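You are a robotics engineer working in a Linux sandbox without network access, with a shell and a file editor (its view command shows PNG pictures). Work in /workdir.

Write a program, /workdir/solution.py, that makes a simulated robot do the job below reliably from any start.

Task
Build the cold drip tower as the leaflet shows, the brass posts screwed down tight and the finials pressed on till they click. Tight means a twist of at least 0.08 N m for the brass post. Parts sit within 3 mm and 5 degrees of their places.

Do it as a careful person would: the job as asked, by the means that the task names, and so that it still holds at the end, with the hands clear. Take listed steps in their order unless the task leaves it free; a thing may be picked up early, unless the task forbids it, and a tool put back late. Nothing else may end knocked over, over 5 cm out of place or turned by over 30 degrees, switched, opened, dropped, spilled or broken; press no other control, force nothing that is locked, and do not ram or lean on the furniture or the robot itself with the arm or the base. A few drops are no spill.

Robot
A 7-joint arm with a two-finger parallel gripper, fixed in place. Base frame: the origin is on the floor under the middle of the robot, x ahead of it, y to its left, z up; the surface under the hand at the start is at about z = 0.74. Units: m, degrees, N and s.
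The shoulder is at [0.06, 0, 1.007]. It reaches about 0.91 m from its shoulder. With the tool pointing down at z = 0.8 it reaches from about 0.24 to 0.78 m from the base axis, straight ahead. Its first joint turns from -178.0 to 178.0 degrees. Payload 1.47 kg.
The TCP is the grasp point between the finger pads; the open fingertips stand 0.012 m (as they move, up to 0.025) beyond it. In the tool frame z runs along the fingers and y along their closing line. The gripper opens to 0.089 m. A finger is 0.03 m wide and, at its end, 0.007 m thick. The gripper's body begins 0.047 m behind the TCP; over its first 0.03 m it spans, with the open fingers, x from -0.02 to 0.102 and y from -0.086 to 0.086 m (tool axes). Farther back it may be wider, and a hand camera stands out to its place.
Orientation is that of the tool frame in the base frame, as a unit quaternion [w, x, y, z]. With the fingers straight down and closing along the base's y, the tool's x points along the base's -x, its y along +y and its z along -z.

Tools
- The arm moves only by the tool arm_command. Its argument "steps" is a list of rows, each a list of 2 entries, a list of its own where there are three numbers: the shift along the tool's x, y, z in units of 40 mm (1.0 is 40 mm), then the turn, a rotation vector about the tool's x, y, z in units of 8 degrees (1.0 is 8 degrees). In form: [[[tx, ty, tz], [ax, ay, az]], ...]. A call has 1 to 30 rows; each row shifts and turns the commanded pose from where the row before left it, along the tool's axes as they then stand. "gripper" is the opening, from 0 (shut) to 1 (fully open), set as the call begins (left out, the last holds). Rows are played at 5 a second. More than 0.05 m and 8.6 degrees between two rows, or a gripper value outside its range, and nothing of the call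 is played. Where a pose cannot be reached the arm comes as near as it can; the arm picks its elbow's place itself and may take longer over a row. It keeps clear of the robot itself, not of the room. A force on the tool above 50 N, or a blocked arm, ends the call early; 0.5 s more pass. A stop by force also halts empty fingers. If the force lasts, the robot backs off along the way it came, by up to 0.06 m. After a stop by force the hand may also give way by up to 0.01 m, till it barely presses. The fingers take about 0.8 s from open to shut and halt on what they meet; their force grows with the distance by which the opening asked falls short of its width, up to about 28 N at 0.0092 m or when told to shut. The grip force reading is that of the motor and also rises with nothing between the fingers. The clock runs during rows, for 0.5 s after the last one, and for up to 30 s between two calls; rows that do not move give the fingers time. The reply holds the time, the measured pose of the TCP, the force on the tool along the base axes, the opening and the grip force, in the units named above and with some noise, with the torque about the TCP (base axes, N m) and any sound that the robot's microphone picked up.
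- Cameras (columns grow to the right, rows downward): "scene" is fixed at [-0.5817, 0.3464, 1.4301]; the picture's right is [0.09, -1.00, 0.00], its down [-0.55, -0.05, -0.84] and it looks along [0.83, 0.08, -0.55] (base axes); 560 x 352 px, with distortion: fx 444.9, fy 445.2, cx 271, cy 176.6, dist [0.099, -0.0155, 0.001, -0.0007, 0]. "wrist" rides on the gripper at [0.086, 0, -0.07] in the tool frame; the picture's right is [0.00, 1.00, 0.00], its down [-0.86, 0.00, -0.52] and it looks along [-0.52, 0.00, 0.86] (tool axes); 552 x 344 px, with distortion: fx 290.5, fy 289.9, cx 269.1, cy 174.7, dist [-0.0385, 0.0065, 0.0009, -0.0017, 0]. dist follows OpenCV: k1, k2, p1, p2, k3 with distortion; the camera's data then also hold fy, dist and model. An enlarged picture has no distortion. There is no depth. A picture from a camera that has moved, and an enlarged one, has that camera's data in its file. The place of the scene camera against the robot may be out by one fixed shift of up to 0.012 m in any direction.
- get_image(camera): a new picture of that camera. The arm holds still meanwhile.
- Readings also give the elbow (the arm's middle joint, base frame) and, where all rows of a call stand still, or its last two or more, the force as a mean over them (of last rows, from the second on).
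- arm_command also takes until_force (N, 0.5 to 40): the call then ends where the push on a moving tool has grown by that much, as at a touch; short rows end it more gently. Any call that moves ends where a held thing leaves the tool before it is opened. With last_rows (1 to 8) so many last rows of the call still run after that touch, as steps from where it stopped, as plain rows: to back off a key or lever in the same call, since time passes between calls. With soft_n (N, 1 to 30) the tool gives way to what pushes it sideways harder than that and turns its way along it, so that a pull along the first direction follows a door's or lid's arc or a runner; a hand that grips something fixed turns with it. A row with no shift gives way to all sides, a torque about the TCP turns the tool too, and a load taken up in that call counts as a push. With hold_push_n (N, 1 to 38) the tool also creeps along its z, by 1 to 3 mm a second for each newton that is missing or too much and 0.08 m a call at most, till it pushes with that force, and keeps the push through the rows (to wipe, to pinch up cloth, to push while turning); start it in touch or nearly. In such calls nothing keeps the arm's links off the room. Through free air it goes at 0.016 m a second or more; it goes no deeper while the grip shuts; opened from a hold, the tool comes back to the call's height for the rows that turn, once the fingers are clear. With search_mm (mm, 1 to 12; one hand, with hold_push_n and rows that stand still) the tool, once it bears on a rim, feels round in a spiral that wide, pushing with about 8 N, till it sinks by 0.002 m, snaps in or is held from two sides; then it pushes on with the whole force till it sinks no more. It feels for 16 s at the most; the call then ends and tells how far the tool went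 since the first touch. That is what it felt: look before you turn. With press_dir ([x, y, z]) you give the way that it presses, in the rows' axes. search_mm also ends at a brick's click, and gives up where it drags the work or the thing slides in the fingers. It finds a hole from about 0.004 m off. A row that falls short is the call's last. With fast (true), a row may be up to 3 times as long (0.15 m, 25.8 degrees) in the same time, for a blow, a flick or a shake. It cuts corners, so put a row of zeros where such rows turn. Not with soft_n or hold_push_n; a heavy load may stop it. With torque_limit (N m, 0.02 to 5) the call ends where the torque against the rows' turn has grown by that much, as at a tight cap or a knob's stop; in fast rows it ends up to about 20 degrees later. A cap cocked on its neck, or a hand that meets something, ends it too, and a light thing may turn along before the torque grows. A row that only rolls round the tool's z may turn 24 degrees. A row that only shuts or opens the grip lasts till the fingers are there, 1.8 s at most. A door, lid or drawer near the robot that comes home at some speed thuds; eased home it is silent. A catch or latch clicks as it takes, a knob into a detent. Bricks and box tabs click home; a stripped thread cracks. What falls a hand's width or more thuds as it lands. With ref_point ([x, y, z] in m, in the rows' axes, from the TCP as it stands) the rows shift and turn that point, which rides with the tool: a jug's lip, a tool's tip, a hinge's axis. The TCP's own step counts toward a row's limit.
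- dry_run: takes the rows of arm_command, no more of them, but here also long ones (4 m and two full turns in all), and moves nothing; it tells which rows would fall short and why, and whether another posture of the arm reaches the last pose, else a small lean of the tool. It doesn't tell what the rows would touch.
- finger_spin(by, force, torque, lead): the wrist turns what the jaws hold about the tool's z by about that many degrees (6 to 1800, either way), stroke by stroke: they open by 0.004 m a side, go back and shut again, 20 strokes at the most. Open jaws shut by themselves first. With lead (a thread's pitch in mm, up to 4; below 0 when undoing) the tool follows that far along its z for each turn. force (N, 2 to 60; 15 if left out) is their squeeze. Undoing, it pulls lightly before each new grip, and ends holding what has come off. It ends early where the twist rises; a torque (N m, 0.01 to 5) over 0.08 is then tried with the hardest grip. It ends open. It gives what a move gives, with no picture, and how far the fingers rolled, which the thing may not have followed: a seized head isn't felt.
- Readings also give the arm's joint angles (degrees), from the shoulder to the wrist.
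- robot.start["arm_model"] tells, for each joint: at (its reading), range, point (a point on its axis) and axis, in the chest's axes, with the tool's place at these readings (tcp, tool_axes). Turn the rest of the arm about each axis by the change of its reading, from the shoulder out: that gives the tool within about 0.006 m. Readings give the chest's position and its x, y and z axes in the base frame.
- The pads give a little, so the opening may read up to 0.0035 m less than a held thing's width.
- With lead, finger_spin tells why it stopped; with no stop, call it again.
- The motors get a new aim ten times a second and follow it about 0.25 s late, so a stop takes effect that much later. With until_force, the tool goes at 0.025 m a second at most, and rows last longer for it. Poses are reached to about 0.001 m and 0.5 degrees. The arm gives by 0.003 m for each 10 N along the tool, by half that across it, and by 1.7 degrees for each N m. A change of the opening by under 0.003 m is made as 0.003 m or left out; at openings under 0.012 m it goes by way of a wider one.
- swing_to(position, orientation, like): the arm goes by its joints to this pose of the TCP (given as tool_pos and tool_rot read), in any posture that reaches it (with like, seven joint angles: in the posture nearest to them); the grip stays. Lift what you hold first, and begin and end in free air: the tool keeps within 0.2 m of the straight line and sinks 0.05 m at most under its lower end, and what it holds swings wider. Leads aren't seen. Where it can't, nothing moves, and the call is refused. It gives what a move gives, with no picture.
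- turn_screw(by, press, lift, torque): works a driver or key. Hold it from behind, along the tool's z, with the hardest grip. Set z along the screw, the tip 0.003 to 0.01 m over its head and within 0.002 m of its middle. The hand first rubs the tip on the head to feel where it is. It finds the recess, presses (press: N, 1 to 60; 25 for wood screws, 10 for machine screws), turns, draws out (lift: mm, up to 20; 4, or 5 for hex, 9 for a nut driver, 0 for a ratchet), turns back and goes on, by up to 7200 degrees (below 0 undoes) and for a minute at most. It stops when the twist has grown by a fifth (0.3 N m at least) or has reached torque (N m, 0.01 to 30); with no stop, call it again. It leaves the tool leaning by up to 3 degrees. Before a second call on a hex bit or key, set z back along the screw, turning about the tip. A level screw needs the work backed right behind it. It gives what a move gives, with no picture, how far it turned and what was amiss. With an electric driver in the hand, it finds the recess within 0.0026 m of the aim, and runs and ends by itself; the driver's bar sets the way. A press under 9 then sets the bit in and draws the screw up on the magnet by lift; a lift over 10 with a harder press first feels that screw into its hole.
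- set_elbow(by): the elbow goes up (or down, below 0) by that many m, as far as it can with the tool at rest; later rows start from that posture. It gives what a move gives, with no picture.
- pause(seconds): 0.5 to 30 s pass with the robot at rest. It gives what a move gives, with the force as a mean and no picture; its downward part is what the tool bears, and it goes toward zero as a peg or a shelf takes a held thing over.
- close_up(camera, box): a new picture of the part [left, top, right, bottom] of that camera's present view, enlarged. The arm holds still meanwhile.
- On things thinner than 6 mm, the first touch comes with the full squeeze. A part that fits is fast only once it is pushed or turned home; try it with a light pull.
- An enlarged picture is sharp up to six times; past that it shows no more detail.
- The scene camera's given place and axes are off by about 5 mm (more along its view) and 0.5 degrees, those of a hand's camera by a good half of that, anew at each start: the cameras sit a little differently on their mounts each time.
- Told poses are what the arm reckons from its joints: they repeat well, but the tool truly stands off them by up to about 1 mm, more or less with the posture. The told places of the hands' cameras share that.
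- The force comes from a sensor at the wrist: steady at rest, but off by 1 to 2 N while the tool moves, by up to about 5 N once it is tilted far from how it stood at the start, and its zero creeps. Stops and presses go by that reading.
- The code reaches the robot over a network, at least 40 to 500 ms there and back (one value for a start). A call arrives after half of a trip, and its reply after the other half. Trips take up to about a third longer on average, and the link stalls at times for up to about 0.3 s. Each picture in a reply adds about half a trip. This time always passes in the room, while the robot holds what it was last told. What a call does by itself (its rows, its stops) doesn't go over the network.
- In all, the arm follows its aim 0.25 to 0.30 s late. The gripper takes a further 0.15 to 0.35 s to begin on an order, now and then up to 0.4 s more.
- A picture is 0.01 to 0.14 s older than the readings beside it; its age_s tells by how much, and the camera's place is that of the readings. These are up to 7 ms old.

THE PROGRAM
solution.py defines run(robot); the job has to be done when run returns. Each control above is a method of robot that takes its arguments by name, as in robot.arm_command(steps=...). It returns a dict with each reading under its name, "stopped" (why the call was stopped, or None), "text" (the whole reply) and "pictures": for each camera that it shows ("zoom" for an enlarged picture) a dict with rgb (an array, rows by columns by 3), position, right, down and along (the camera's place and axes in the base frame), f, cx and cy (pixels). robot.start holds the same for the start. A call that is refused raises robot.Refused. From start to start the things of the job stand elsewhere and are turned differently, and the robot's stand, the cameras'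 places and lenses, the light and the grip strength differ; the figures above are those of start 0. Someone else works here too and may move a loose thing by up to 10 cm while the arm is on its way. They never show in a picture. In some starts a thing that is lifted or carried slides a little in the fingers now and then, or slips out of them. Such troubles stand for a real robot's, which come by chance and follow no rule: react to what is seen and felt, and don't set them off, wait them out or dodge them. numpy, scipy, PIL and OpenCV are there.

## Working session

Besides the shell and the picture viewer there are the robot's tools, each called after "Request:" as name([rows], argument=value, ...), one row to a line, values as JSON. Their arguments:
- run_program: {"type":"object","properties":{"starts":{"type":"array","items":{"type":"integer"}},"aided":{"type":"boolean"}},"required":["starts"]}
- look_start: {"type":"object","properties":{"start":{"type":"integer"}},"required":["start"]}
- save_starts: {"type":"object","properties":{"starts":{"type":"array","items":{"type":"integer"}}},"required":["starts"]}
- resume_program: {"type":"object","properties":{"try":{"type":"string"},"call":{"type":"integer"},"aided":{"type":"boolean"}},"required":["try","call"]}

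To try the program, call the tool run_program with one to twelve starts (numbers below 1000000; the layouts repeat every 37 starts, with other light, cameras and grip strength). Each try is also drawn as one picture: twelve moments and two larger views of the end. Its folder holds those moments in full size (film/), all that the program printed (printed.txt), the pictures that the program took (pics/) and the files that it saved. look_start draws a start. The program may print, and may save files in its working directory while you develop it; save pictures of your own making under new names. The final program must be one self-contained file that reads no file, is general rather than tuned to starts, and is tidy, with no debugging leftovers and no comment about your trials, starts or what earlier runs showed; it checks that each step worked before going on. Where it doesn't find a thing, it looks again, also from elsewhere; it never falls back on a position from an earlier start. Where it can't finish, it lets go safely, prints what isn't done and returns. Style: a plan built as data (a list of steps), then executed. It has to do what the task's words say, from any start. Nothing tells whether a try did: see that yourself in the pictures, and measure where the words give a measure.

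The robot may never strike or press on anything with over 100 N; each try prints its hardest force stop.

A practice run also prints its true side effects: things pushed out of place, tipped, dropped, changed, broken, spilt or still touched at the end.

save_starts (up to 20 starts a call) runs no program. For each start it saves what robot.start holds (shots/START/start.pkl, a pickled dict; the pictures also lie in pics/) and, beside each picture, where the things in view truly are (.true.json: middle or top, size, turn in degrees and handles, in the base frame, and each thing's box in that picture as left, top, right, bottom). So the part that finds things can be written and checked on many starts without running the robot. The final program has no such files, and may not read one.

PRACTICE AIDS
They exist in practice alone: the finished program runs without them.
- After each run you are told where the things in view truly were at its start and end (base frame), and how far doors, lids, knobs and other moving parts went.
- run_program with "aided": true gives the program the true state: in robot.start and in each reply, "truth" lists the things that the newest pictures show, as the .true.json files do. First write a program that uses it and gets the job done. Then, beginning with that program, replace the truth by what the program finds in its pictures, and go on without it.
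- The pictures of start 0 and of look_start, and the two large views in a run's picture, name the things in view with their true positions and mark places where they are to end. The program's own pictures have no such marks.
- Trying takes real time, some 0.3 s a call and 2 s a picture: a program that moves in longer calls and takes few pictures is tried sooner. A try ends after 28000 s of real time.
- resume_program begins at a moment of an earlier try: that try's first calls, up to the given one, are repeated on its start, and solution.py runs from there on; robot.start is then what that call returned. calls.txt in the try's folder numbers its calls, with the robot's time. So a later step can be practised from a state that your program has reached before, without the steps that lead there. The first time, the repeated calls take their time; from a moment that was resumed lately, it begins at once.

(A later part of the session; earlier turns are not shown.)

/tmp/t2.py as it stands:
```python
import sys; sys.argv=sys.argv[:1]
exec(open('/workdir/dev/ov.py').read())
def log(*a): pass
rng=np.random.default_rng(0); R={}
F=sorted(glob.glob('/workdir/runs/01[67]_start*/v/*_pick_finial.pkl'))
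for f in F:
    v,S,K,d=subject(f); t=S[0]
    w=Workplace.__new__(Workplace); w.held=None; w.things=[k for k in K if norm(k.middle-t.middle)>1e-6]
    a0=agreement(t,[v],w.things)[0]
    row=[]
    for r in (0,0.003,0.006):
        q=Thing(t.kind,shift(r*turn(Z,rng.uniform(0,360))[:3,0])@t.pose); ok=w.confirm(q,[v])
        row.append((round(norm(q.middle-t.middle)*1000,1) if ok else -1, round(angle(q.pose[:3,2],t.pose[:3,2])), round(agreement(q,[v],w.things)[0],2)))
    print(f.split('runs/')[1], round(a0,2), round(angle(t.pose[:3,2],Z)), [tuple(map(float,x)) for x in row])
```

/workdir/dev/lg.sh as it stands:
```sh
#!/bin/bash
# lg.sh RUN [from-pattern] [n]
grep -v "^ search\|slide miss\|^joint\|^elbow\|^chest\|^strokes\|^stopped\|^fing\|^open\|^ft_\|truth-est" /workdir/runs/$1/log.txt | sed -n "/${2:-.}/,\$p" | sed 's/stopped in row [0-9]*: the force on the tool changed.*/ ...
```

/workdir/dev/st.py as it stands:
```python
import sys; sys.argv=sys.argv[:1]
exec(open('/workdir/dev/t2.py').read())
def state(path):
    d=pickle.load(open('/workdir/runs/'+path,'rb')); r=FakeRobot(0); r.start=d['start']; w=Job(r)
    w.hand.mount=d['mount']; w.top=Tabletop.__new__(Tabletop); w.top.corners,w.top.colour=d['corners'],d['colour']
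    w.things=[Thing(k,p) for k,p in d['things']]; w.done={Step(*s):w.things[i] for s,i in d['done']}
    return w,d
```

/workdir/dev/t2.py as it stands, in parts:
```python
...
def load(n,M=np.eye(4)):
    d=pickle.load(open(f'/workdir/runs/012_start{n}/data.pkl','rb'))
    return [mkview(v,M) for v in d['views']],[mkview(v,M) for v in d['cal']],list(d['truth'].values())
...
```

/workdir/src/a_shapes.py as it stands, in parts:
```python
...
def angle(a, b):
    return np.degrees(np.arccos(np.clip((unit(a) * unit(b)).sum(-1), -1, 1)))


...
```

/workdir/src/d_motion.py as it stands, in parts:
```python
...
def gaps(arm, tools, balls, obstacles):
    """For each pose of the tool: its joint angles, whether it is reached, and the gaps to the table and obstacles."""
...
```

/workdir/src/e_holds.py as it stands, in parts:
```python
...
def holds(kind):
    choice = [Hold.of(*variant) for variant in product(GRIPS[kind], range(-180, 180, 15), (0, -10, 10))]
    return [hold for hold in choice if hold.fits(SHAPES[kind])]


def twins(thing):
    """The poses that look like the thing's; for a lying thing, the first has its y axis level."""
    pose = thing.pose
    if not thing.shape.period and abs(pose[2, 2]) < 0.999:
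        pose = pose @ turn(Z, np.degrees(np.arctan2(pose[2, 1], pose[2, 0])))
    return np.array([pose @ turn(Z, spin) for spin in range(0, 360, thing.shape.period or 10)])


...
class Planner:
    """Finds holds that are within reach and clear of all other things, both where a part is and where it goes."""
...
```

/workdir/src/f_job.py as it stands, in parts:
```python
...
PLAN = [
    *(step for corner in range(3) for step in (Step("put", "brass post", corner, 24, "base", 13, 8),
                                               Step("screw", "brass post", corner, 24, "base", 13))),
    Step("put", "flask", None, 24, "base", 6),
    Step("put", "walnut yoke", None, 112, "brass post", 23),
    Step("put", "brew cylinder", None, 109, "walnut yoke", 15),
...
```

```bash
cd /workdir; cat > /tmp/b.py <<'E'
exec(open('/workdir/dev/st.py').read())
for p in ['024_start43/s/564.pkl','024_start45/s/565.pkl']:
    w,d=state(p)
    for s,t in w.done.items(): print(s.action,s.kind,(t.pose[:3,3]-w.goal(s).pose[:3,3])*1000)
    goal=w.goal(PLAN[-3]); pl=Planner(w.arm,w.things); H=holds('valve')
    best=[]
    for h in H:
        tools=twins(goal)@h.pose; tools=tools[tools[:,2,2]<0.3]
        if not len(tools): continue
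        j,r,g=gaps(w.arm,tools,h.balls,w.things)
        i=g.min(1).argmax(); best.append((round(g[i].min()*1000,2),round(angle(tools[i,:3,2],-Z)),h.cost,r[i],(['table','robot']+[t.kind for t in w.things])[g[i].argmin()]))
    print(sorted(best,reverse=True)[:12])
E
python3 /tmp/b.py; grep -h -A3 "STEP put the valve" runs/02[034]*/log.txt | grep way; diff /tmp/src_bak3/e_holds.py src/e_holds.py | head -80
```

```text
put brass post [-0.1977 -0.0182  0.5095]
screw brass post [-0.1977 -0.0182  0.5095]
put brass post [-0.0578  0.0751  0.7967]
screw brass post [-0.0578  0.0751  0.7967]
put brass post [-0.084   0.2599  0.9119]
screw brass post [-0.084   0.2599  0.9119]
put flask [-0.0435  0.1935  0.1891]
put walnut yoke [0.2636 0.9606 0.5866]
put brew cylinder [-0.0525  0.6176  0.1726]
put sieve [0.154  0.7687 0.1617]
put spreader [-0.1041  1.026  -0.4803]
put black post [-0.0749  0.1924  0.7155]
put black post [-0.0428  0.7008  1.6259]
put black post [0.1398 0.5262 0.6043]
put maple yoke [0.21   0.4933 1.2491]
put finial [-0.2463 -0.0535 -0.1245]
press finial [-0.2463 -0.0535 -0.1245]
put finial [0.0604 0.4399 1.1739]
press finial [0.0604 0.4399 1.1739]
put finial [0.0964 0.2874 0.433 ]
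press finial [0.0964 0.2874 0.433 ]
[(np.float64(0.25), 0, np.float64(0.7249999999999999), np.True_, 'maple yoke'), (np.float64(0.25), 0, np.float64(0.7249999999999999), np.True_, 'maple yoke'), (np.float64(0.25), 0, np.float64(0.12499999999999992), np.True_, 'maple yoke'), (np.float64(-1.0), 15, np.float64(1.2328125000000003), np.True_, 'maple yoke'), (np.float64(-1.0), 15, np.float64(0.6078125), np.True_, 'maple yoke'), (np.float64(-1.25), 90, np.float64(0.7250000000000003), np.True_, 'finial'), (np.float64(-1.25), 90, np.float64(0.7249999999999998), np.True_, 'finial'), (np.float64(-1.62), 30, np.float64(2.115584728311383), np.True_, 'maple yoke'), (np.float64(-1.62), 30, np.float64(0.6000402716886162), np.True_, 'maple yoke'), (np.float64(-1.74), 45, np.float64(2.6), np.True_, 'maple yoke'), (np.float64(-1.74), 45, np.float64(0.6), np.True_, 'maple yoke'), (np.float64(-2.02), 60, np.float64(2.1155847283113856), np.True_, 'maple yoke')]
put brass post [0.0973 0.2563 0.5807]
screw brass post [0.0973 0.2563 0.5807]
put brass post [-0.2537 -0.2906  0.5828]
screw brass post [-0.2537 -0.2906  0.5828]
put brass post [ 0.2371 -0.2964 -0.229 ]
screw brass post [ 0.2371 -0.2964 -0.229 ]
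put flask [ 0.1893 -0.2206 -0.4947]
put walnut yoke [ 0.1266 -0.1876 -0.0106]
put brew cylinder [ 0.122  -0.3055  0.0148]
put sieve [ 0.004  -0.1347 -0.159 ]
put spreader [-0.0234 -0.2274 -0.8137]
put black post [ 0.2212 -0.2614  1.3561]
put black post [0.0532 0.0689 1.0234]
put black post [ 0.2243 -0.2976 -0.2245]
put maple yoke [0.1288 0.007  1.6112]
put finial [0.0903 0.1995 0.3462]
press finial [0.0903 0.1995 0.3462]
put finial [-0.2514 -0.0639  0.1512]
press finial [-0.2514 -0.0639  0.1512]
put finial [ 0.194  -0.0417 -0.15  ]
press finial [ 0.194  -0.0417 -0.15  ]
[(np.float64(-0.11), 0, np.float64(0.7249999999999999), np.True_, 'maple yoke'), (np.float64(-0.11), 0, np.float64(0.7249999999999999), np.True_, 'maple yoke'), (np.float64(-0.11), 0, np.float64(0.12499999999999992), np.True_, 'maple yoke'), (np.float64(-1.36), 15, np.float64(1.2328125000000003), np.True_, 'maple yoke'), (np.float64(-1.36), 15, np.float64(0.6078125), np.True_, 'maple yoke'), (np.float64(-1.61), 90, np.float64(0.7250000000000003), np.True_, 'maple yoke'), (np.float64(-1.61), 90, np.float64(0.7249999999999998), np.True_, 'maple yoke'), (np.float64(-1.99), 30, np.float64(2.115584728311383), np.True_, 'maple yoke'), (np.float64(-1.99), 30, np.float64(0.6000402716886162), np.True_, 'maple yoke'), (np.float64(-2.1), 45, np.float64(2.6), np.True_, 'maple yoke'), (np.float64(-2.1), 45, np.float64(0.6), np.True_, 'maple yoke'), (np.float64(-2.38), 60, np.float64(2.1155847283113856), np.True_, 'maple yoke')]
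  way 3.67 to goal tilts [0, 0] 0.038
  way 2.48 to goal tilts [0, 0] 0.038
  way 2.53 to goal tilts [0, 0] 0.038
  way 1.98 to parking tilts [45, 17] 0.038
  way 2.66 to goal tilts [0, 0] 0.038
  way 5.2 to parking tilts [38, 45] 0.038
  way 2.31 to goal tilts [0, 0] 0.038
  way 3.72 to parking tilts [45, 17] 0.038
  way 1.75 to parking tilts [30, 30] 0.038
  way 2.74 to goal tilts [0, 0] 0.038
  way 1.68 to parking tilts [30, 30] 0.038
  way 1.8 to parking tilts [30, 30] 0.038
67a68,70
> SHUT = Hold(np.eye(4), np.eye(4), 0, 0, 0)
> 
> 
89a93,117
> def pushers(part, way):
>     """Poses of the shut hand just behind a part that is to be pushed that way, and their costs.
> 
>     The fingers must meet it below its middle, or they would wedge it against the table; the wider, the better.
>     """
>     foot, height = part.skin[:, 2].min(), np.ptp(part.skin[:, 2])
>     frame = shift(np.r_[part.middle[:2], foot]) @ turn(Z, azimuth_of(way))
>     leans = [turn(turn(Z, side)[:3, 0], tilt) for tilt in (15, 30, 45, 60) for side in range(0, 360, 30)]
>     backs = np.outer(np.arange(part.shape.size / 2 + 0.04, 0, -0.002), -way)
>     balls, tools, costs = hand_balls(0), [], []
>     for lean, roll in product([np.eye(4), *leans], range(0, 360, 30)):
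>         tool = lean @ turn(Z, roll) @ turn(X, 180)
>         tool[2, 3] = 0.003 - carry(tool, balls[:, :3])[:, 2].min()
>         points = carry(tool, balls[:, :3])
>         front = points[points[:, 2] < max(height, 0.01), 0].max()
>         sides = points[(points[:, 0] > front - 0.004) & (points[:, 2] < height / 2 + 0.003), 1]
>         width = np.ptp(sides) if len(sides) else 0
>         for aside in (aside for aside in (0, -0.01, 0.01) if abs(aside) < width / 2 - 0.004):
>             placed = frame @ shift([-front, aside - sides.min() - width / 2, 0]) @ tool
>             clear = (part.distance(carry(placed, balls[:, :3]) + backs[:, None]) - balls[:, 3]).min(1) > 0.003
>             tools.append(shift(backs[clear.argmin() - 1]) @ placed)
>             costs.append(40 * abs(aside) - 100 * width)
>     return np.array(tools), np.array(costs)
> 
> 
90a119
> Push = namedtuple("Push", "cost tool offset")
177a207,235
> 
>     def gains(self, part, offsets, top):
>         """How much more room the part has after each of a row of shifts; none from where it would meet something."""
>         others = [thing for thing in self.things if thing is not part]
>         places = spread_out(part.skin, 60) + offsets[:, None]
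>         distances = np.dstack([other.distance(places) for other in others])
>         nearest = np.column_stack([distances.min(1), top.inset(places).min(1) - 0.05])
>         free = np.minimum.accumulate((nearest > nearest[0].clip(None, 0.005) - 0.002).all(1))
>         room = (distances - [0.15 * other.shape.height for other in others]).min(2).clip(None, 0.06).mean(1)
>         return (room - room[0] - 0.06 * norm(offsets)) * free
> 
>     def push(self, part, top, tried):
>         """The best straight push of a part into the open, unlike the ways tried before; or None."""
>         pushes, others = [], [thing for thing in self.things if thing is not part]
>         for azimuth in azimuth_of(part.pose[:3, 2]) + np.arange(0, 360, 10):
>             way = turn(Z, azimuth)[:3, 0]
>             offsets = np.outer(np.arange(0, 0.2, 0.01), way)
>             gains = self.gains(part, offsets, top)
>             if gains.max() < 0.002:
>                 continue
>             tools, costs = pushers(part, way)
>             costs += self.costs(tools, SHUT, part) + 3 * sum(angle(way, earlier) < 25 for earlier in tried)
>             for index in np.argsort(costs)[:min(12, np.isfinite(costs).sum())]:
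>                 sweep = np.array([shift(offset) @ tools[index] for offset in offsets])
>                 joints, reached, gap = gaps(self.arm, sweep, SHUT.balls, others)
>                 free = np.minimum.accumulate(reached & (gap.min(1) > 0.0003) & (abs(joints[:, 6]) < Arm.ROLL_LIMIT))
>                 if gains[last := (gains * free).argmax()] > 0.002:
>                     pushes.append(Push(costs[index] - 150 * gains[last], sweep[0], offsets[last]))
>         return min(pushes, key=lambda push: push.cost, default=None)
```

```bash
cd /workdir; cat src/c_search.py; ls shots | head -50; python3 - <<'E'
import pickle
d=pickle.load(open('/workdir/runs/024_start43/s/564.pkl','rb'))
for k in d['start']['truth']: print({a:b for a,b in k.items() if a!='box'})
E
```

```text
# ---------------------------------------------------------------- finding things

# How many there are of each kind, in the order of the search; its colour against the table's; how much that varies.
Kind = namedtuple("Kind", "count colour spread")
KINDS = {
    "base": Kind(1, (-0.39, 0.02, -0.37), 1.2),
    "leaflet": Kind(1, (-0.19, -0.05, 0.41), 1.0),
    "rack": Kind(1, (-0.31, 0.17, 0.23), 1.0),
    "walnut yoke": Kind(1, (-0.38, 0.02, -0.33), 1.0),
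    "maple yoke": Kind(1, (-0.29, 0.15, 0.33), 1.0),
    "spreader": Kind(1, (-0.12, -0.15, 0.48), 0.8),
    "flask": Kind(1, (-0.47, 0.41, -0.57), 1.3),
    "cup": Kind(1, (-0.34, 0.24, -0.14), 1.5),
    "lid": Kind(1, (-0.45, 0.15, -0.58), 1.5),
    "water cylinder": Kind(1, (-0.12, 0.08, -0.36), 1.6),
    "sieve": Kind(1, (-0.15, -0.13, -0.15), 1.3),
    "brew cylinder": Kind(1, (-0.03, -0.06, -0.12), 1.0),
    "black post": Kind(3, (-0.26, 0.04, -1.0), 1.2),
    "brass post": Kind(3, (-0.55, 0.89, -0.22), 1.7),
    "valve": Kind(1, (-0.40, 0.68, -0.11), 1.8),
    "finial": Kind(3, (-0.39, 0.71, -0.19), 1.6),
}
USUAL_TILTS = {"finial": [84, 0], "valve": [0, 60]}
SUPPORTS = {"rack": 0.012, "base": 0.024}
LEVEL = freedom((2, 2, 0), (0, 0, 4))
LYING = freedom((2, 2, 0.7), (3, 3, 5))
SEEN, FAINT, GONE = 0.5, 0.4, 0.12


def grid(low, high, step, height=TABLE):
    xs, ys = (spaced(a, b, step * 1.0001) for a, b in zip(low, high))
    return np.stack(np.meshgrid(xs, ys, height, indexing="ij"), -1).reshape(-1, 3)


def overlap(first, second, depth=0.004):
    apart = norm(first.middle - second.middle)
    if apart > (first.shape.size + second.shape.size) / 2:
        return False
    return apart < 0.012 or min(first.distance(second.skin).min(), second.distance(first.skin).min()) < -depth


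def in_sight(thing, views, blockers):
    """How many times over the views would show the thing."""
    probes = carry(thing.pose, thing.shape.core)
    return sum((view.shows(probes) & ~hidden(probes, view.eye, blockers)).mean() for view in views)


def settle(thing, views, known, reach, fewest):
    """Fits a loose thing to the views, a lying one also end for end; returns how well it then agrees."""
    views = [view for view in views if view.shows(thing.skin[::10]).any()]
    lying = abs(thing.pose[2, 2]) < 0.999
    pivot, spread = thing.skin.mean(0), (LYING if lying else LEVEL) * np.clip(len(views), 1, 2)
    rivals = [Thing(thing.kind, shift(pivot) @ turn(Z, yaw) @ shift(-pivot) @ thing.pose)
              for yaw in (0, 180)[:1 + lying]]
    for rival in rivals:
        fit([rival], views, spread, known, reaches=np.geomspace(reach, 0.8, 7))
    values = [agreement(rival, views, known, fewest=fewest)[0] for rival in rivals]
    thing.pose = rivals[np.argmax(values)].pose
    return max(values)


def realign(thing, views, known, span):
    """Gets a fit that has caught on a neighbouring edge onto the right one, by trying all level shifts in that span."""
    offsets = grid([-span] * 2, [span] * 2, span / 4.5, 0)
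    values = agreement(thing, views, known, offsets, span / 4) - 12 * norm(offsets)
    thing.pose = shift(offsets[values.argmax()]) @ thing.pose
    fit([thing], views, LEVEL, known, reaches=np.geomspace(span / 2 / MM, 0.6, 4))


def slid(thing, view, pinch, downs):
    """The held thing as the view shows it, and how well that agrees.

    It may have slid in one of the directions `downs`, or swung about the y axis of the frame `pinch`.
    """
    lengths, rough = np.arange(0, 0.024, 0.0008), []
    for swing, down in product(range(-32, 33, 2), downs):
        trial = Thing(thing.kind, pinch @ turn(Y, swing) @ inverse(pinch) @ thing.pose)
        costs = 0.04 + 4 * lengths + 0.006 * abs(swing)
        values = agreement(trial, [view], (), np.outer(lengths, down), 0.001) - costs
        best = values.argmax()
        rough.append((values[best], costs[best], Thing(thing.kind, shift(lengths[best] * down) @ trial.pose)))
    matches = []
    for _, cost, trial in [(0, 0, copy(thing)), *sorted(rough, key=lambda match: -match[0])[:8]]:
        fit([trial], [view], freedom((0.2, 0.3, 0.2), (0.5, 0.8, 0.5)), (), pinch[:3, :3], (1.5, 1, 0.7, 0.5))
        matches.append((trial, agreement(trial, [view], slack=0.0005)[0] - cost))
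    return max(matches, key=lambda match: match[1])


Calibration = namedtuple("Calibration", "value base mount")


def calibration(base, views, mount):
    """The base's pose and the camera's mount, fitted to the views together from these first guesses."""
    base = copy(base)
    for view in views:
        view.pose = view.told @ mount
    for reaches in ((8, 6, 4, 3, 2), (3, 2, 1.5, 1.5, 1), (1.5, 1, 0.8, 0.6)):
        mount = mount @ fit([base], views, freedom((5, 5, 0), (0, 0, 5)), reaches=reaches,
                            mount_spread=freedom((4, 4, 8), (0.5, 0.5, 0.5)))
        base.pose = max((base.pose @ turn(Z, yaw) for yaw in range(-60, 60, 3)),
                        key=lambda pose: agreement(Thing("base", pose), views)[0])
    return Calibration(agreement(base, views)[0], base, mount)


def best_calibration(base, views):
    """The base's rim has several edges side by side, so the fit starts from many depths, then anew from the best."""
    tries = [calibration(base, views, shift(depth * MM * Z)) for depth in range(-15, 16, 6)]
    for offset in (0 * X, X, -X, Y, -Y, Z, -Z, 0 * X):
        best = max(tries, key=lambda one: one.value)
        tries.append(calibration(best.base, views, best.mount @ shift(0.003 * offset)))
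    return max(tries, key=lambda one: one.value)


class Tabletop:
    """The green top as a set of pictures shows it."""

    def __init__(self, views):
        samples = colour(np.vstack([view.rgb[view.open][::200] for view in views]))
        self.colour = np.median(samples[samples[:, 0] > np.percentile(samples[:, 0], 80)], axis=0)
        for _ in range(3):
            self.colour = np.median(samples[self.green(samples)], axis=0)
        spots = grid((-0.4, -1), (1.1, 1), 0.01)
        mask = np.uint8(self.bare(spots, views)).reshape(150, 200)
        _, labels, stats, _ = cv2.connectedComponentsWithStats(cv2.morphologyEx(mask, cv2.MORPH_OPEN, np.ones((3, 3))))
        top = labels.ravel() == 1 + stats[1:, cv2.CC_STAT_AREA].argmax()
        self.corners = cv2.boxPoints(cv2.minAreaRect(np.float32(spots[top, :2])))

    def green(self, colours):
        return norm((colours - self.colour) / [0.09, 0.22, 2]) < 1

    def bare(self, spots, views):
        """Whether most of the views that show each spot see the top there."""
        return 0 < sum(view.shows(spots) * (2 * self.green(colour(lookup(view.soft, view.project(spots) / 2))) - 1)
                       for view in views)

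    def inset(self, spots):
        """How far the spots lie within the top's edge."""
        inward = unit(np.roll(self.corners, -1, axis=0) - self.corners)
        return np.min([(spots[..., :2] - corner) @ way for corner, way in zip(self.corners, inward)], axis=0)


class Search:
    """Looks through pictures for one kind of thing, resting on the table, the rack or the base.

    A thing that has fallen over catches the light differently, so its colour is given some leeway.
    """

    def __init__(self, kind, views, top, known, fallen=False):
        self.kind, self.shape, self.top, self.known = kind, SHAPES[kind], top, known
        self.leeway = 0.3 * fallen
        opaque = [thing for thing in known if not thing.shape.period and not thing.kind.endswith("cylinder")]
        self.views = views = [view.without(opaque) for view in views]
        self.slack = np.clip(min(self.shape.size / 25, self.shape.radius / 4), 0.002, 0.013)
        self.fewest = min(1.2, 0.6 * len(views))
        self.share = 0.38 / KINDS[kind].spread
        self.masks = {view: view.open[::2, ::2] * (2 * np.int8(self.coloured(view.soft)) - 1) for view in views}

    def coloured(self, rgb):
        """Which pixels have the kind's colour; glaring ones have lost much of theirs, unless the kind is dark."""
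        _, usual, spread = KINDS[self.kind]
        glare = np.interp(rgb.max(-1), (180, 250), (0, 1.3)) * (usual[2] > 0)
        return norm((colour(rgb) - self.top.colour - usual) / [0.13, 0.25, 0.7]) < spread + glare + self.leeway

    def find(self, centre, radius, tilts, count, least, rises=(0,)):
        """Up to `count` things within the radius of the centre, the best matches first."""
        leads = [lead for spots in self.patches(centre, radius, rises) for tilt in tilts
                 for lead in self.leads(spots, tilt)]
        leads.sort(key=lambda lead: -lead[0])
        matches, found, near = [], [], 0.6 * self.shape.radius + 0.005
        while leads and len(matches) < 6 + 6 * count + len(tilts):
            same = [thing for _, thing in leads if norm(thing.middle - leads[0][1].middle) < near]
            leads = [lead for lead in leads if norm(lead[1].middle - same[0].middle) >= near]
            if not any(overlap(same[0], other, 0.008) for other in self.known if other.kind not in SUPPORTS):
                matches += [(settle(thing, self.views, self.known, 1.5 * self.slack / MM, self.fewest), thing)
                            for thing in same[:3]]
        matches.sort(key=lambda match: -match[0])
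        self.matches = matches  #DEV
        for value, thing in matches:
            if value > least and len(found) < count and not any(overlap(thing, other) for other in self.known + found):
                realign(thing, self.views, self.known, np.clip(self.shape.size / 45, 0.002, 0.006))
                found.append(thing)
        return found

    def patches(self, centre, radius, rises):
        """The places to try, in sets so small that a thing looks alike all over each."""
        side = 40 * self.slack
        for middle in grid(centre[:2] - radius, centre[:2] + radius, side):
            spots = middle + grid([-side / 2] * 2, [side / 2] * 2, 1.5 * self.slack, 0)
            spots = spots[(norm(spots[:, :2] - centre[:2]) < radius) & (self.top.inset(spots) > -0.005)]
            for thing in self.known:
                if thing.kind in SUPPORTS:
                    beside = thing.distance(spots + 0.006 * Z)
                    raised = spots[beside < 0.012] * (X + Y) + (thing.pose[2, 3] + SUPPORTS[thing.kind]) * Z
                    spots = np.vstack([spots[beside > 0], raised])
                elif len(spots) and norm(thing.middle - middle) < thing.shape.size + side:
                    spots = spots[thing.distance(spots + 0.006 * Z) > 0.004]
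            spots = np.vstack([spots + rise * Z for rise in rises])
            if len(spots):
                yield spots[spots[:, 2] > TABLE - 0.002]

    def shares(self, spots, probes, views):
        """For each spot: the share of the probes in sight that have the kind's colour."""
        found = np.array([lookup(self.masks[view], view.project(spots[:, None] + probes) / 2) for view in views])
        return (found == 1).sum((0, 2)) / np.maximum((found != 0).sum((0, 2)), 0.6 * len(probes))

    def alike(self, spots, probes, views):
        return spots[self.shares(spots, probes, views) > self.share]

    def leads(self, spots, tilt):
        """Pairs of rough agreement, in edges and in colour, and thing."""
        views = [view for view in self.views if view.shows(np.vstack([spots, spots + self.shape.height * Z])).any()]
        rest, yaws = self.shape.resting(tilt), self.shape.yaws(tilt, np.degrees(4 * self.slack / self.shape.size))
        if views and tilt and len(yaws) > 1:
            spots = self.alike(spots, carry(rest, self.shape.height / 2 * Z + 0.004 * np.eye(3)), views)
        for yaw in yaws if views and len(spots) else ():
            pose = turn(Z, yaw) @ rest
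            here = self.alike(spots, carry(pose, self.shape.core), views)
            if not len(here):
                continue
            middle = here.mean(0)
            edges = agreement(Thing(self.kind, shift(middle) @ pose), views, (), here - middle, self.slack, self.fewest)
            here, edges = here[edges > 0.2], edges[edges > 0.2]
            values = edges + self.shares(here, carry(pose, self.shape.filling), views)
            for _ in range(3):
                if values.any():
                    best = here[values.argmax()]
                    yield values.max(), Thing(self.kind, shift(best) @ pose)
                    values[norm(here - best) < 2 * self.shape.radius] = 0
0
1
10
11
12
13
14
15
16
17
18
19
2
3
4
5
6
7
8
9
{'name': 'black post', 'centre': [0.57, 0.28, 0.816], 'size': [0.018, 0.018, 0.128], 'yaw': -90.0, 'tilt': 0, 'foot_top_z': [0.752, 0.88]}
{'name': 'black post', 'centre': [0.57, 0.21, 0.816], 'size': [0.018, 0.018, 0.128], 'yaw': -90.0, 'tilt': 0, 'foot_top_z': [0.752, 0.88]}
{'name': 'black post', 'centre': [0.57, 0.14, 0.816], 'size': [0.018, 0.018, 0.128], 'yaw': -90.0, 'tilt': 0, 'foot_top_z': [0.752, 0.88]}
{'name': 'walnut yoke', 'centre': [0.567, -0.281, 0.746], 'size': [0.132, 0.119, 0.012], 'yaw': 148.0, 'tilt': 0, 'foot_top_z': [0.74, 0.752]}
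{'name': 'maple yoke', 'centre': [0.463, -0.492, 0.746], 'size': [0.132, 0.119, 0.012], 'yaw': 64.0, 'tilt': 0, 'foot_top_z': [0.74, 0.752]}
{'name': 'amber flask', 'centre': [0.328, -0.277, 0.776], 'size': [0.056, 0.056, 0.072], 'yaw': -162.0, 'tilt': 0, 'foot_top_z': [0.74, 0.812]}
{'name': 'brew cylinder', 'centre': [0.291, -0.009, 0.774], 'size': [0.054, 0.054, 0.069], 'yaw': 82.0, 'tilt': 0, 'foot_top_z': [0.74, 0.809]}
{'name': 'steel sieve', 'centre': [0.31, -0.188, 0.761], 'size': [0.054, 0.054, 0.043], 'yaw': 104.0, 'tilt': 0, 'foot_top_z': [0.74, 0.783]}
{'name': 'china spreader', 'centre': [0.428, -0.264, 0.748], 'size': [0.048, 0.048, 0.017], 'yaw': 16.0, 'tilt': 0, 'foot_top_z': [0.74, 0.757]}
{'name': 'drip valve', 'centre': [0.363, 0.187, 0.764], 'size': [0.038, 0.038, 0.049], 'yaw': 83.0, 'tilt': 0, 'foot_top_z': [0.74, 0.789]}
{'name': 'water cylinder', 'centre': [0.318, 0.277, 0.774], 'size': [0.058, 0.058, 0.068], 'yaw': 171.0, 'tilt': 0, 'foot_top_z': [0.74, 0.808]}
{'name': 'walnut lid', 'centre': [0.592, 0.385, 0.754], 'size': [0.058, 0.058, 0.029], 'yaw': 97.0, 'tilt': 0, 'foot_top_z': [0.74, 0.769]}
{'name': 'brass post', 'centre': [0.505, 0.28, 0.807], 'size': [0.018, 0.018, 0.111], 'yaw': -90.0, 'tilt': 0, 'foot_top_z': [0.752, 0.863]}
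{'name': 'brass finial', 'centre': [0.576, 0.07, 0.75], 'size': [0.021, 0.021, 0.029], 'yaw': -89.0, 'tilt': 85, 'foot_top_z': [0.736, 0.764]}
{'name': 'brass post', 'centre': [0.505, 0.21, 0.807], 'size': [0.018, 0.018, 0.111], 'yaw': -90.0, 'tilt': 0, 'foot_top_z': [0.752, 0.863]}
{'name': 'brass finial', 'centre': [0.657, 0.223, 0.75], 'size': [0.021, 0.021, 0.029], 'yaw': 89.0, 'tilt': 85, 'foot_top_z': [0.736, 0.764]}
```

View /workdir/runs/024_start43/film.png

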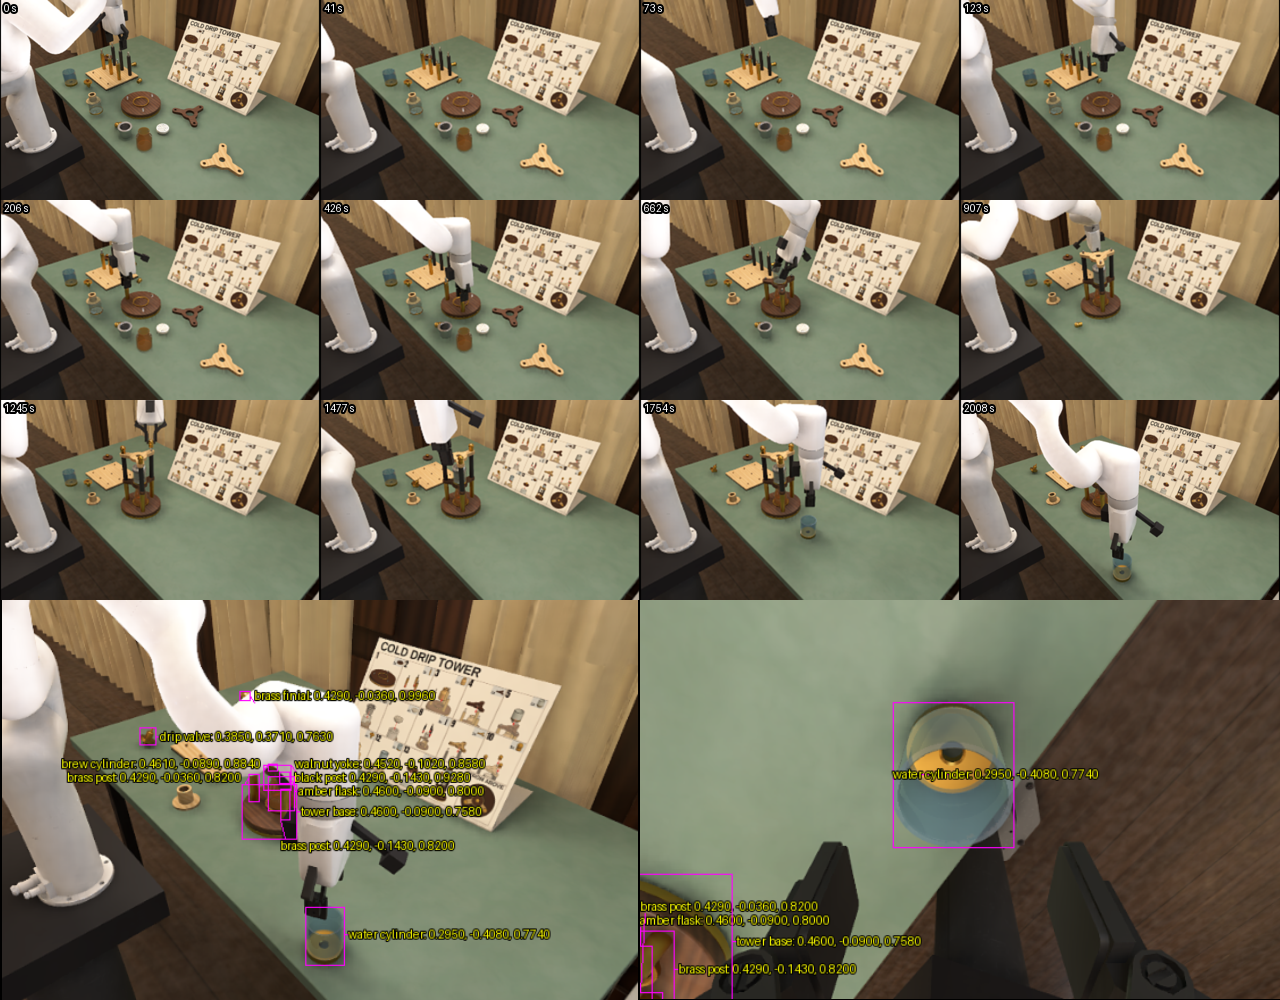

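```bash
cd /workdir; grep -h "truth-est.*check_\(mapleyoke\|sieve\)" runs/02[034]*/log.txt | cut -c1-120; for r in 47 39; do dev/lg.sh 024_start$r "STEP put the maple" 30; echo; done; dev/lg.sh 024_start43 "STEP put the finial at corner 2" 70
```

```text
      truth-est v/036_check_sieve [-0.13 -0.05  0.49] tilt 0 0.2
      truth-est v/056_check_mapleyoke [-15.94   3.28   0.26] tilt 0 0.3
      truth-est v/034_check_sieve [ 0.23 -0.5   0.31] tilt 0 0.4
      truth-est v/056_check_mapleyoke [15.79 -0.58 -0.08] tilt 0 0.3
      truth-est v/034_check_sieve [-0.08  0.3   0.15] tilt 0 0.6
      truth-est v/054_check_mapleyoke [15.73  0.02 -0.24] tilt 0 0.3
      truth-est v/034_check_sieve [-0.36  0.45  0.26] tilt 0 0.2
      truth-est v/054_check_mapleyoke [-8.04 13.78 -0.3 ] tilt 0 0.4
      truth-est v/036_check_sieve [ 0.45 -0.28  0.62] tilt 0 0.8
      truth-est v/056_check_mapleyoke [15.78  0.38 -0.13] tilt 0 0.1
      truth-est v/035_check_sieve [-0.63  0.19  0.68] tilt 0 1.1
      truth-est v/055_check_mapleyoke [  3.21 -15.66  -0.26] tilt 0 0.1
      truth-est v/034_check_sieve [-0.28  1.19  0.71] tilt 0 0.6
      truth-est v/054_check_mapleyoke [ -8.29 -13.29  -1.15] tilt 0 0.3
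      truth-est v/034_check_sieve [-1.07  0.7   0.04] tilt 0 1.7
      truth-est v/054_check_mapleyoke [ -8.09 -13.45   0.25] tilt 0 0.4
      truth-est v/034_check_sieve [ 0.47 -0.7  -0.28] tilt 0 0.2
      truth-est v/054_check_mapleyoke [ -7.87 -14.42  -0.7 ] tilt 0 0.0
      truth-est v/035_check_sieve [-0.29 -0.71 -0.16] tilt 0 0.5
      truth-est v/061_check_mapleyoke [-8.19 14.21 -0.17] tilt 0 0.1
      truth-est v/034_check_sieve [-0.38 -0.01  0.75] tilt 0 0.7
      truth-est v/054_check_mapleyoke [  4.35 -15.19  -0.7 ] tilt 0 0.2
      truth-est v/034_check_sieve [ 0.44 -1.1   0.34] tilt 0 0.5
      truth-est v/054_check_mapleyoke [-7.43 13.06 -1.25] tilt 0 0.7
      truth-est v/037_check_sieve [ 0.72 -0.29  0.79] tilt 0 0.6
      truth-est v/057_check_mapleyoke [16.18 -0.06 -0.4 ] tilt 0 0.2
      truth-est v/034_check_sieve [0.43 0.15 0.66] tilt 0 0.4
      truth-est v/057_check_mapleyoke [-8.55 13.02 -1.61] tilt 0 0.2
      truth-est v/034_check_sieve [0.91 1.07 2.08] tilt 0 0.7
      truth-est v/060_check_mapleyoke [  3.46 -14.82  -0.91] tilt 0 0.1
STEP put the maple yoke t 992.3 real 1311 calls 388
 way 6.76 to goal tilts [30, 30] 0.026
 confirm maple yoke 0.91 [ 0.32 -0.73 0. ]
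 gripped 0.026 0.026 [-0.2, 0.4, 0.8]
 carry 3 21.07
 in hand 0.85 [ 0.28 -0.03 0.01] [ 0.1 -0.2 -0.3]
 seat [0. 0. 0.] [0. 0. 0.]
TROUBLE the tower isn't seen where it was
STEP put the maple yoke t 1024.8 real 1339 calls 401
 carry 3 17.1
 carry 3 20.0
 carry 3 17.51
 confirm rack 0.97 [0.06 0.09 0. ]
 confirm lid 0.83 [-1.28 0.75 0. ]
 confirm water cylinder 0.82 [-0.86 0.49 0. ]
 way 3.33 to goal tilts [False, 30] 0.026
 carry 3 23.2
 in hand 0.86 [ 0.34 0.09 -0.07] [ 0.1 -0.3 -0.2]
 seat [0. 0. 0.] [0. 0. 0.]
TROUBLE the tower isn't seen where it was
STEP put the maple yoke t 1060.3 real 1376 calls 426
 carry 3 17.06
 carry 3 19.97
 carry 3 18.36
 confirm rack 0.96 [-0.21 0.28 0. ]
 confirm lid 0.83 [-0.39 0.19 0. ]
 confirm water cylinder 0.82 [-0.06 0.06 0. ]
 carry 3 32.45
 in hand 0.89 [0.41 0.4 0.08] [ 0.1 0.1 -0.1]
 way 1.18 to goal tilts [0, 0] 0.026

STEP put the maple yoke t 903.3 real 1294 calls 395
 way 4.42 to goal tilts [30, 30] 0.026
 confirm maple yoke 0.9 [-0.79 -0. 0. ]
 gripped 0.0259 0.026 [0.1, 0.1, 0.0]
 carry 3 20.31
 in hand 0.84 [-0.11 -0.07 0.12] [ 0. -0.2 0.2]
 seat [0.32 0.16 0. ] [ 0.13 -0.31 0. ]
TROUBLE the tower isn't seen where it was
STEP put the maple yoke t 936.5 real 1323 calls 409
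 carry 3 11.04
 carry 3 11.77
 carry 3 12.15
 confirm water cylinder 0.77 [-0.31 -0.3 -0. ]
 way 1.54 to goal tilts [False, 30] 0.026
 carry 3 20.89
 in hand 0.82 [ 0.03 -0.1 -0.07] [-0.1 -0.1 0. ]
 seat [0.35 0.13 0. ] [ 0.17 -0.34 0. ]
TROUBLE the tower isn't seen where it was
STEP put the maple yoke t 963.3 real 1353 calls 434
 carry 3 12.06
 carry 3 11.78
 carry 3 11.49
 confirm water cylinder 0.78 [ 0.28 0.15 -0. ]
 carry 3 28.47
 in hand 0.86 [ 0.04 -0.07 -0.07] [-0.1 -0.2 -0. ]
 way 1.11 to goal tilts [0, 0] 0.026
 confirm maple yoke 0.9 [ 0.56 -0.55 0. ]
 gripped 0.0259 0.026 [0.1, 0.2, 0.1]
 carry 5 20.22
 in hand 0.82 [ 0.05 0.08 -0.1 ] [ 0.1 -0.1 -0.1]

STEP put the finial at corner 2 t 949.4 real 1236 calls 427
 way 8.5 to goal tilts [4, 90] 0.021
 confirm finial 0.82 [ 0.35 -0.97 -0.22]
 gripped 0.0204 0.021 [-0.1, -0.3, 0.0]
 carry 5 25.26
 in hand 0.72 [-0.05 -0.2 -0.17] [-0. 0.1 0. ]
 seat [0.67 0.56 0.4 ] [ 0.26 -0.43 0. ]
 touch 1.7 [-0.18 0.72 1.71] [0.4, 0.0, 1.7] F
 sighting finial 0.7 [-0.01 0.06 1.82] 0.1
STEP press the finial at corner 2 t 992.7 real 1278 calls 447
 on finial 0.8
 HEARD snap arm_command
 pressed -0.4 [-1.6, 0.3, 25.0]
 sighting finial 0.69 [0.06 0.44 1.17] 0.3
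STEP put the finial at corner 3 t 1013.9 real 1302 calls 456
 way 10.39 to parking tilts [35, 7] 0.029
 confirm finial 0.72 [ 1.22 -0.83 -0.02]
 gripped 0.0291 0.029 [0.3, -0.5, -0.1]
 carry 3 6.17
 in hand 0.79 [ 0.21 -0.06 -0.15] [ 0. -0. -0.1]
 way 5.68 to goal tilts [55, 30] 0.021
 confirm finial 0.82 [-5.82 10.82 -0.17]
 gripped 0.0204 0.021 [0.1, 0.0, -0.2]
 carry 5 25.01
 in hand 0.7 [-3.59 -4.27 -0.47] [-0. 0.3 0. ]
 seat [0.87 0.77 0.69] [-0.37 0.34 0. ]
 in hand 0.76 [-3.12 -3.63 -0.34] [ 0. 0.3 -0. ]
 seat [0.88 0.87 0.83] [-0.09 0.2 0. ]
 touch 9.7 [ 0.53 -0.26 9.72] [-0.2, 0.2, -0.1] F
 searched 10.0 [ 1.43 0.94 10.02] [-0.8, -0.6, 7.1] None
TROUBLE the finial didn't go home
STEP put the finial at corner 3 t 1140.0 real 1500 calls 495
 way 2.03 to goal tilts [False, 30] 0.021
 carry 3 8.98
 in hand 0.66 [-2.89 -3.42 -0.38] [ 0. 4.2 -0. ]
 seat [0.89 0.81 0.77] [-0.05 0.46 0. ]
 touch 9.6 [-0.18 0.39 9.6 ] [0.1, -0.2, 0.1] F
 searched 9.5 [1.02 0.99 9.5 ] [-0.8, 0.0, 8.6] None
TROUBLE the finial didn't go home
STEP put the finial at corner 3 t 1167.4 real 1578 calls 504
 carry 3 33.93
 carry 3 21.37
 carry 3 20.96
 tower 0.85 0.86 [-0.13 0.31 -0. ] [-0. -0. 0.04]
 confirm rack 0.97 [ 0.1 0.31 -0. ]
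 confirm cup 0.93 [0.18 0.39 0. ]
 confirm water cylinder 0.83 [-0.33 1.18 0. ]
 confirm valve 0.84 [-0. 0.62 0. ]
 built brass post [0.72]
 built brass post [0.75]
 built brass post [0.79]
 built walnut yoke [0.63]
 built black post [0.73]
 built black post [0.7]
 built black post [0.71]
 built finial [0.64]
 carry 3 35.12
 in hand 0.76 [-0.45 0.57 -3.83] [ 0. 2.2 -0. ]
 way 5.68 to goal tilts [55, 30] 0.021
 confirm finial 0.79 [ 1.09 -2.8 -0.23]
 gripped 0.0207 0.021 [-0.2, -0.3, 0.0]
 carry 5 16.34
 in hand 0.78 [-0.09 0.07 0.03] [ 0. 0.1 -0. ]
 seat [0.89 0.78 0.69] [-0.09 0.55 0. ]
 touch 1.5 [ 0.41 -0.59 1.51] [-0.4, -0.4, 0.4] F
 sighting finial 0.73 [-0.06 0.15 1.27] 0.3
STEP press the finial at corner 3 t 1251.0 real 1671 calls 553
 on finial 0.9
 HEARD snap arm_command
 pressed -0.5 [-2.0, 0.0, 24.2]
```

```bash
cd /workdir; ls runs/024_start47/v/*seat*.jpg | tail -12; ls runs/024_start39/v/*seat*.jpg | tail -12; grep -n "v/0[5-7]" runs/024_start43/log.txt | tail -32 | cut -c1-110; cat dev/mv.py
```

```text
runs/024_start47/v/045_seat_base.jpg
runs/024_start47/v/049_seat_base.jpg
runs/024_start47/v/053_seat_base.jpg
runs/024_start47/v/055_seat_base.jpg
runs/024_start47/v/059_seat_base.jpg
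runs/024_start47/v/064_seat_base.jpg
runs/024_start47/v/070_seat_base.jpg
runs/024_start47/v/075_seat_base.jpg
runs/024_start47/v/077_seat_base.jpg
runs/024_start47/v/084_seat_base.jpg
runs/024_start47/v/088_seat_base.jpg
runs/024_start47/v/092_seat_base.jpg
runs/024_start39/v/042_seat_base.jpg
runs/024_start39/v/046_seat_base.jpg
runs/024_start39/v/050_seat_base.jpg
runs/024_start39/v/054_seat_base.jpg
runs/024_start39/v/056_seat_base.jpg
runs/024_start39/v/060_seat_base.jpg
runs/024_start39/v/064_seat_base.jpg
runs/024_start39/v/069_seat_base.jpg
runs/024_start39/v/074_seat_base.jpg
runs/024_start39/v/081_seat_base.jpg
runs/024_start39/v/085_seat_base.jpg
runs/024_start39/v/089_seat_base.jpg
172:      truth-est v/050_check_blackpost [ 0.64  0.   -0.6 ] tilt 0 0.1
176:      truth-est v/051_pick_mapleyoke [-13.63   6.78   0.  ] tilt 0 0.0
180:      truth-est v/052_hand_mapleyoke [-7.83 12.9   0.44] tilt 0 0.3
185:      truth-est v/054_check_mapleyoke [-7.43 13.06 -1.25] tilt 0 0.7
189:      truth-est v/055_pick_finial [-0.03  0.59  0.37] tilt 85 85.7
193:      truth-est v/056_hand_finial [1.06 1.11 0.42] tilt 1 0.3
197:      truth-est v/058_check_finial [ 1.22 -0.    0.18] tilt 0 0.8
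203:      truth-est v/059_check_finial [ 1.05 -0.14  0.62] tilt 0 0.3
207:      truth-est v/060_pick_finial [1.36 0.85 0.4 ] tilt 85 83.5
211:      truth-est v/061_hand_finial [ 0.34 -0.48 -0.08] tilt 1 0.5
215:      truth-est v/063_check_finial [-0.28  0.17 -0.32] tilt 0 0.1
221:      truth-est v/064_check_finial [ 0.55 -0.19 -0.67] tilt 0 0.3
225:      truth-est v/065_pick_finial [113.69 -11.33 245.56] tilt 0 86.3
229:      truth-est v/066_hand_finial [134.9  264.03 215.66] tilt 0 84.4
232:      truth-est v/067_pick_finial [140.56 253.62 245.93] tilt 0 84.6
236:      truth-est v/068_hand_finial [-88.88 -49.53 -36.48] tilt 0 0.6
239:      truth-est v/070_hand_finial [-92.76  52.3  -15.84] tilt 0 0.2
248:      truth-est v/072_hand_finial [-92.65  52.14 -37.67] tilt 0 3.9
272:      truth-est v/074_hand_finial [134.69 264.76 215.06] tilt 0 82.7
275:      truth-est v/075_pick_finial [133.6  267.27 245.99] tilt 0 82.4
279:      truth-est v/076_hand_finial [-91.98  53.28 -37.83] tilt 0 0.3
283:      truth-est v/078_check_finial [-92.19  53.41  -0.77] tilt 0 0.3
289:      truth-est v/079_check_finial [-92.42  53.18   0.07] tilt 0 0.2
import sys,glob,cv2,numpy as np
# mv.py cols width files...
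cols,w=int(sys.argv[1]),int(sys.argv[2]); fs=sys.argv[3:]; h=w*344//552
ims=[]
for f in fs:
    m=cv2.resize(cv2.imread(f),(w,h),interpolation=cv2.INTER_AREA); t=f.split('start')[-1].replace('/v/',':')[:-4]
    cv2.putText(m,t,(3,12),0,.4,(0,0,0),3); cv2.putText(m,t,(3,12),0,.4,(0,255,255),1); ims.append(m)
while len(ims)%cols: ims.append(ims[0]*0)
cv2.imwrite('/tmp/m.png',np.vstack([np.hstack(ims[i:i+cols]) for i in range(0,len(ims),cols)]))
```

```bash
cd /workdir; python3 dev/mv.py 3 440 runs/024_start47/v/05[39]_seat*.jpg runs/024_start39/v/054_seat*.jpg runs/024_start43/v/06[78]*.jpg runs/024_start43/v/07[0124]*.jpg
```

```text
(no output)
```

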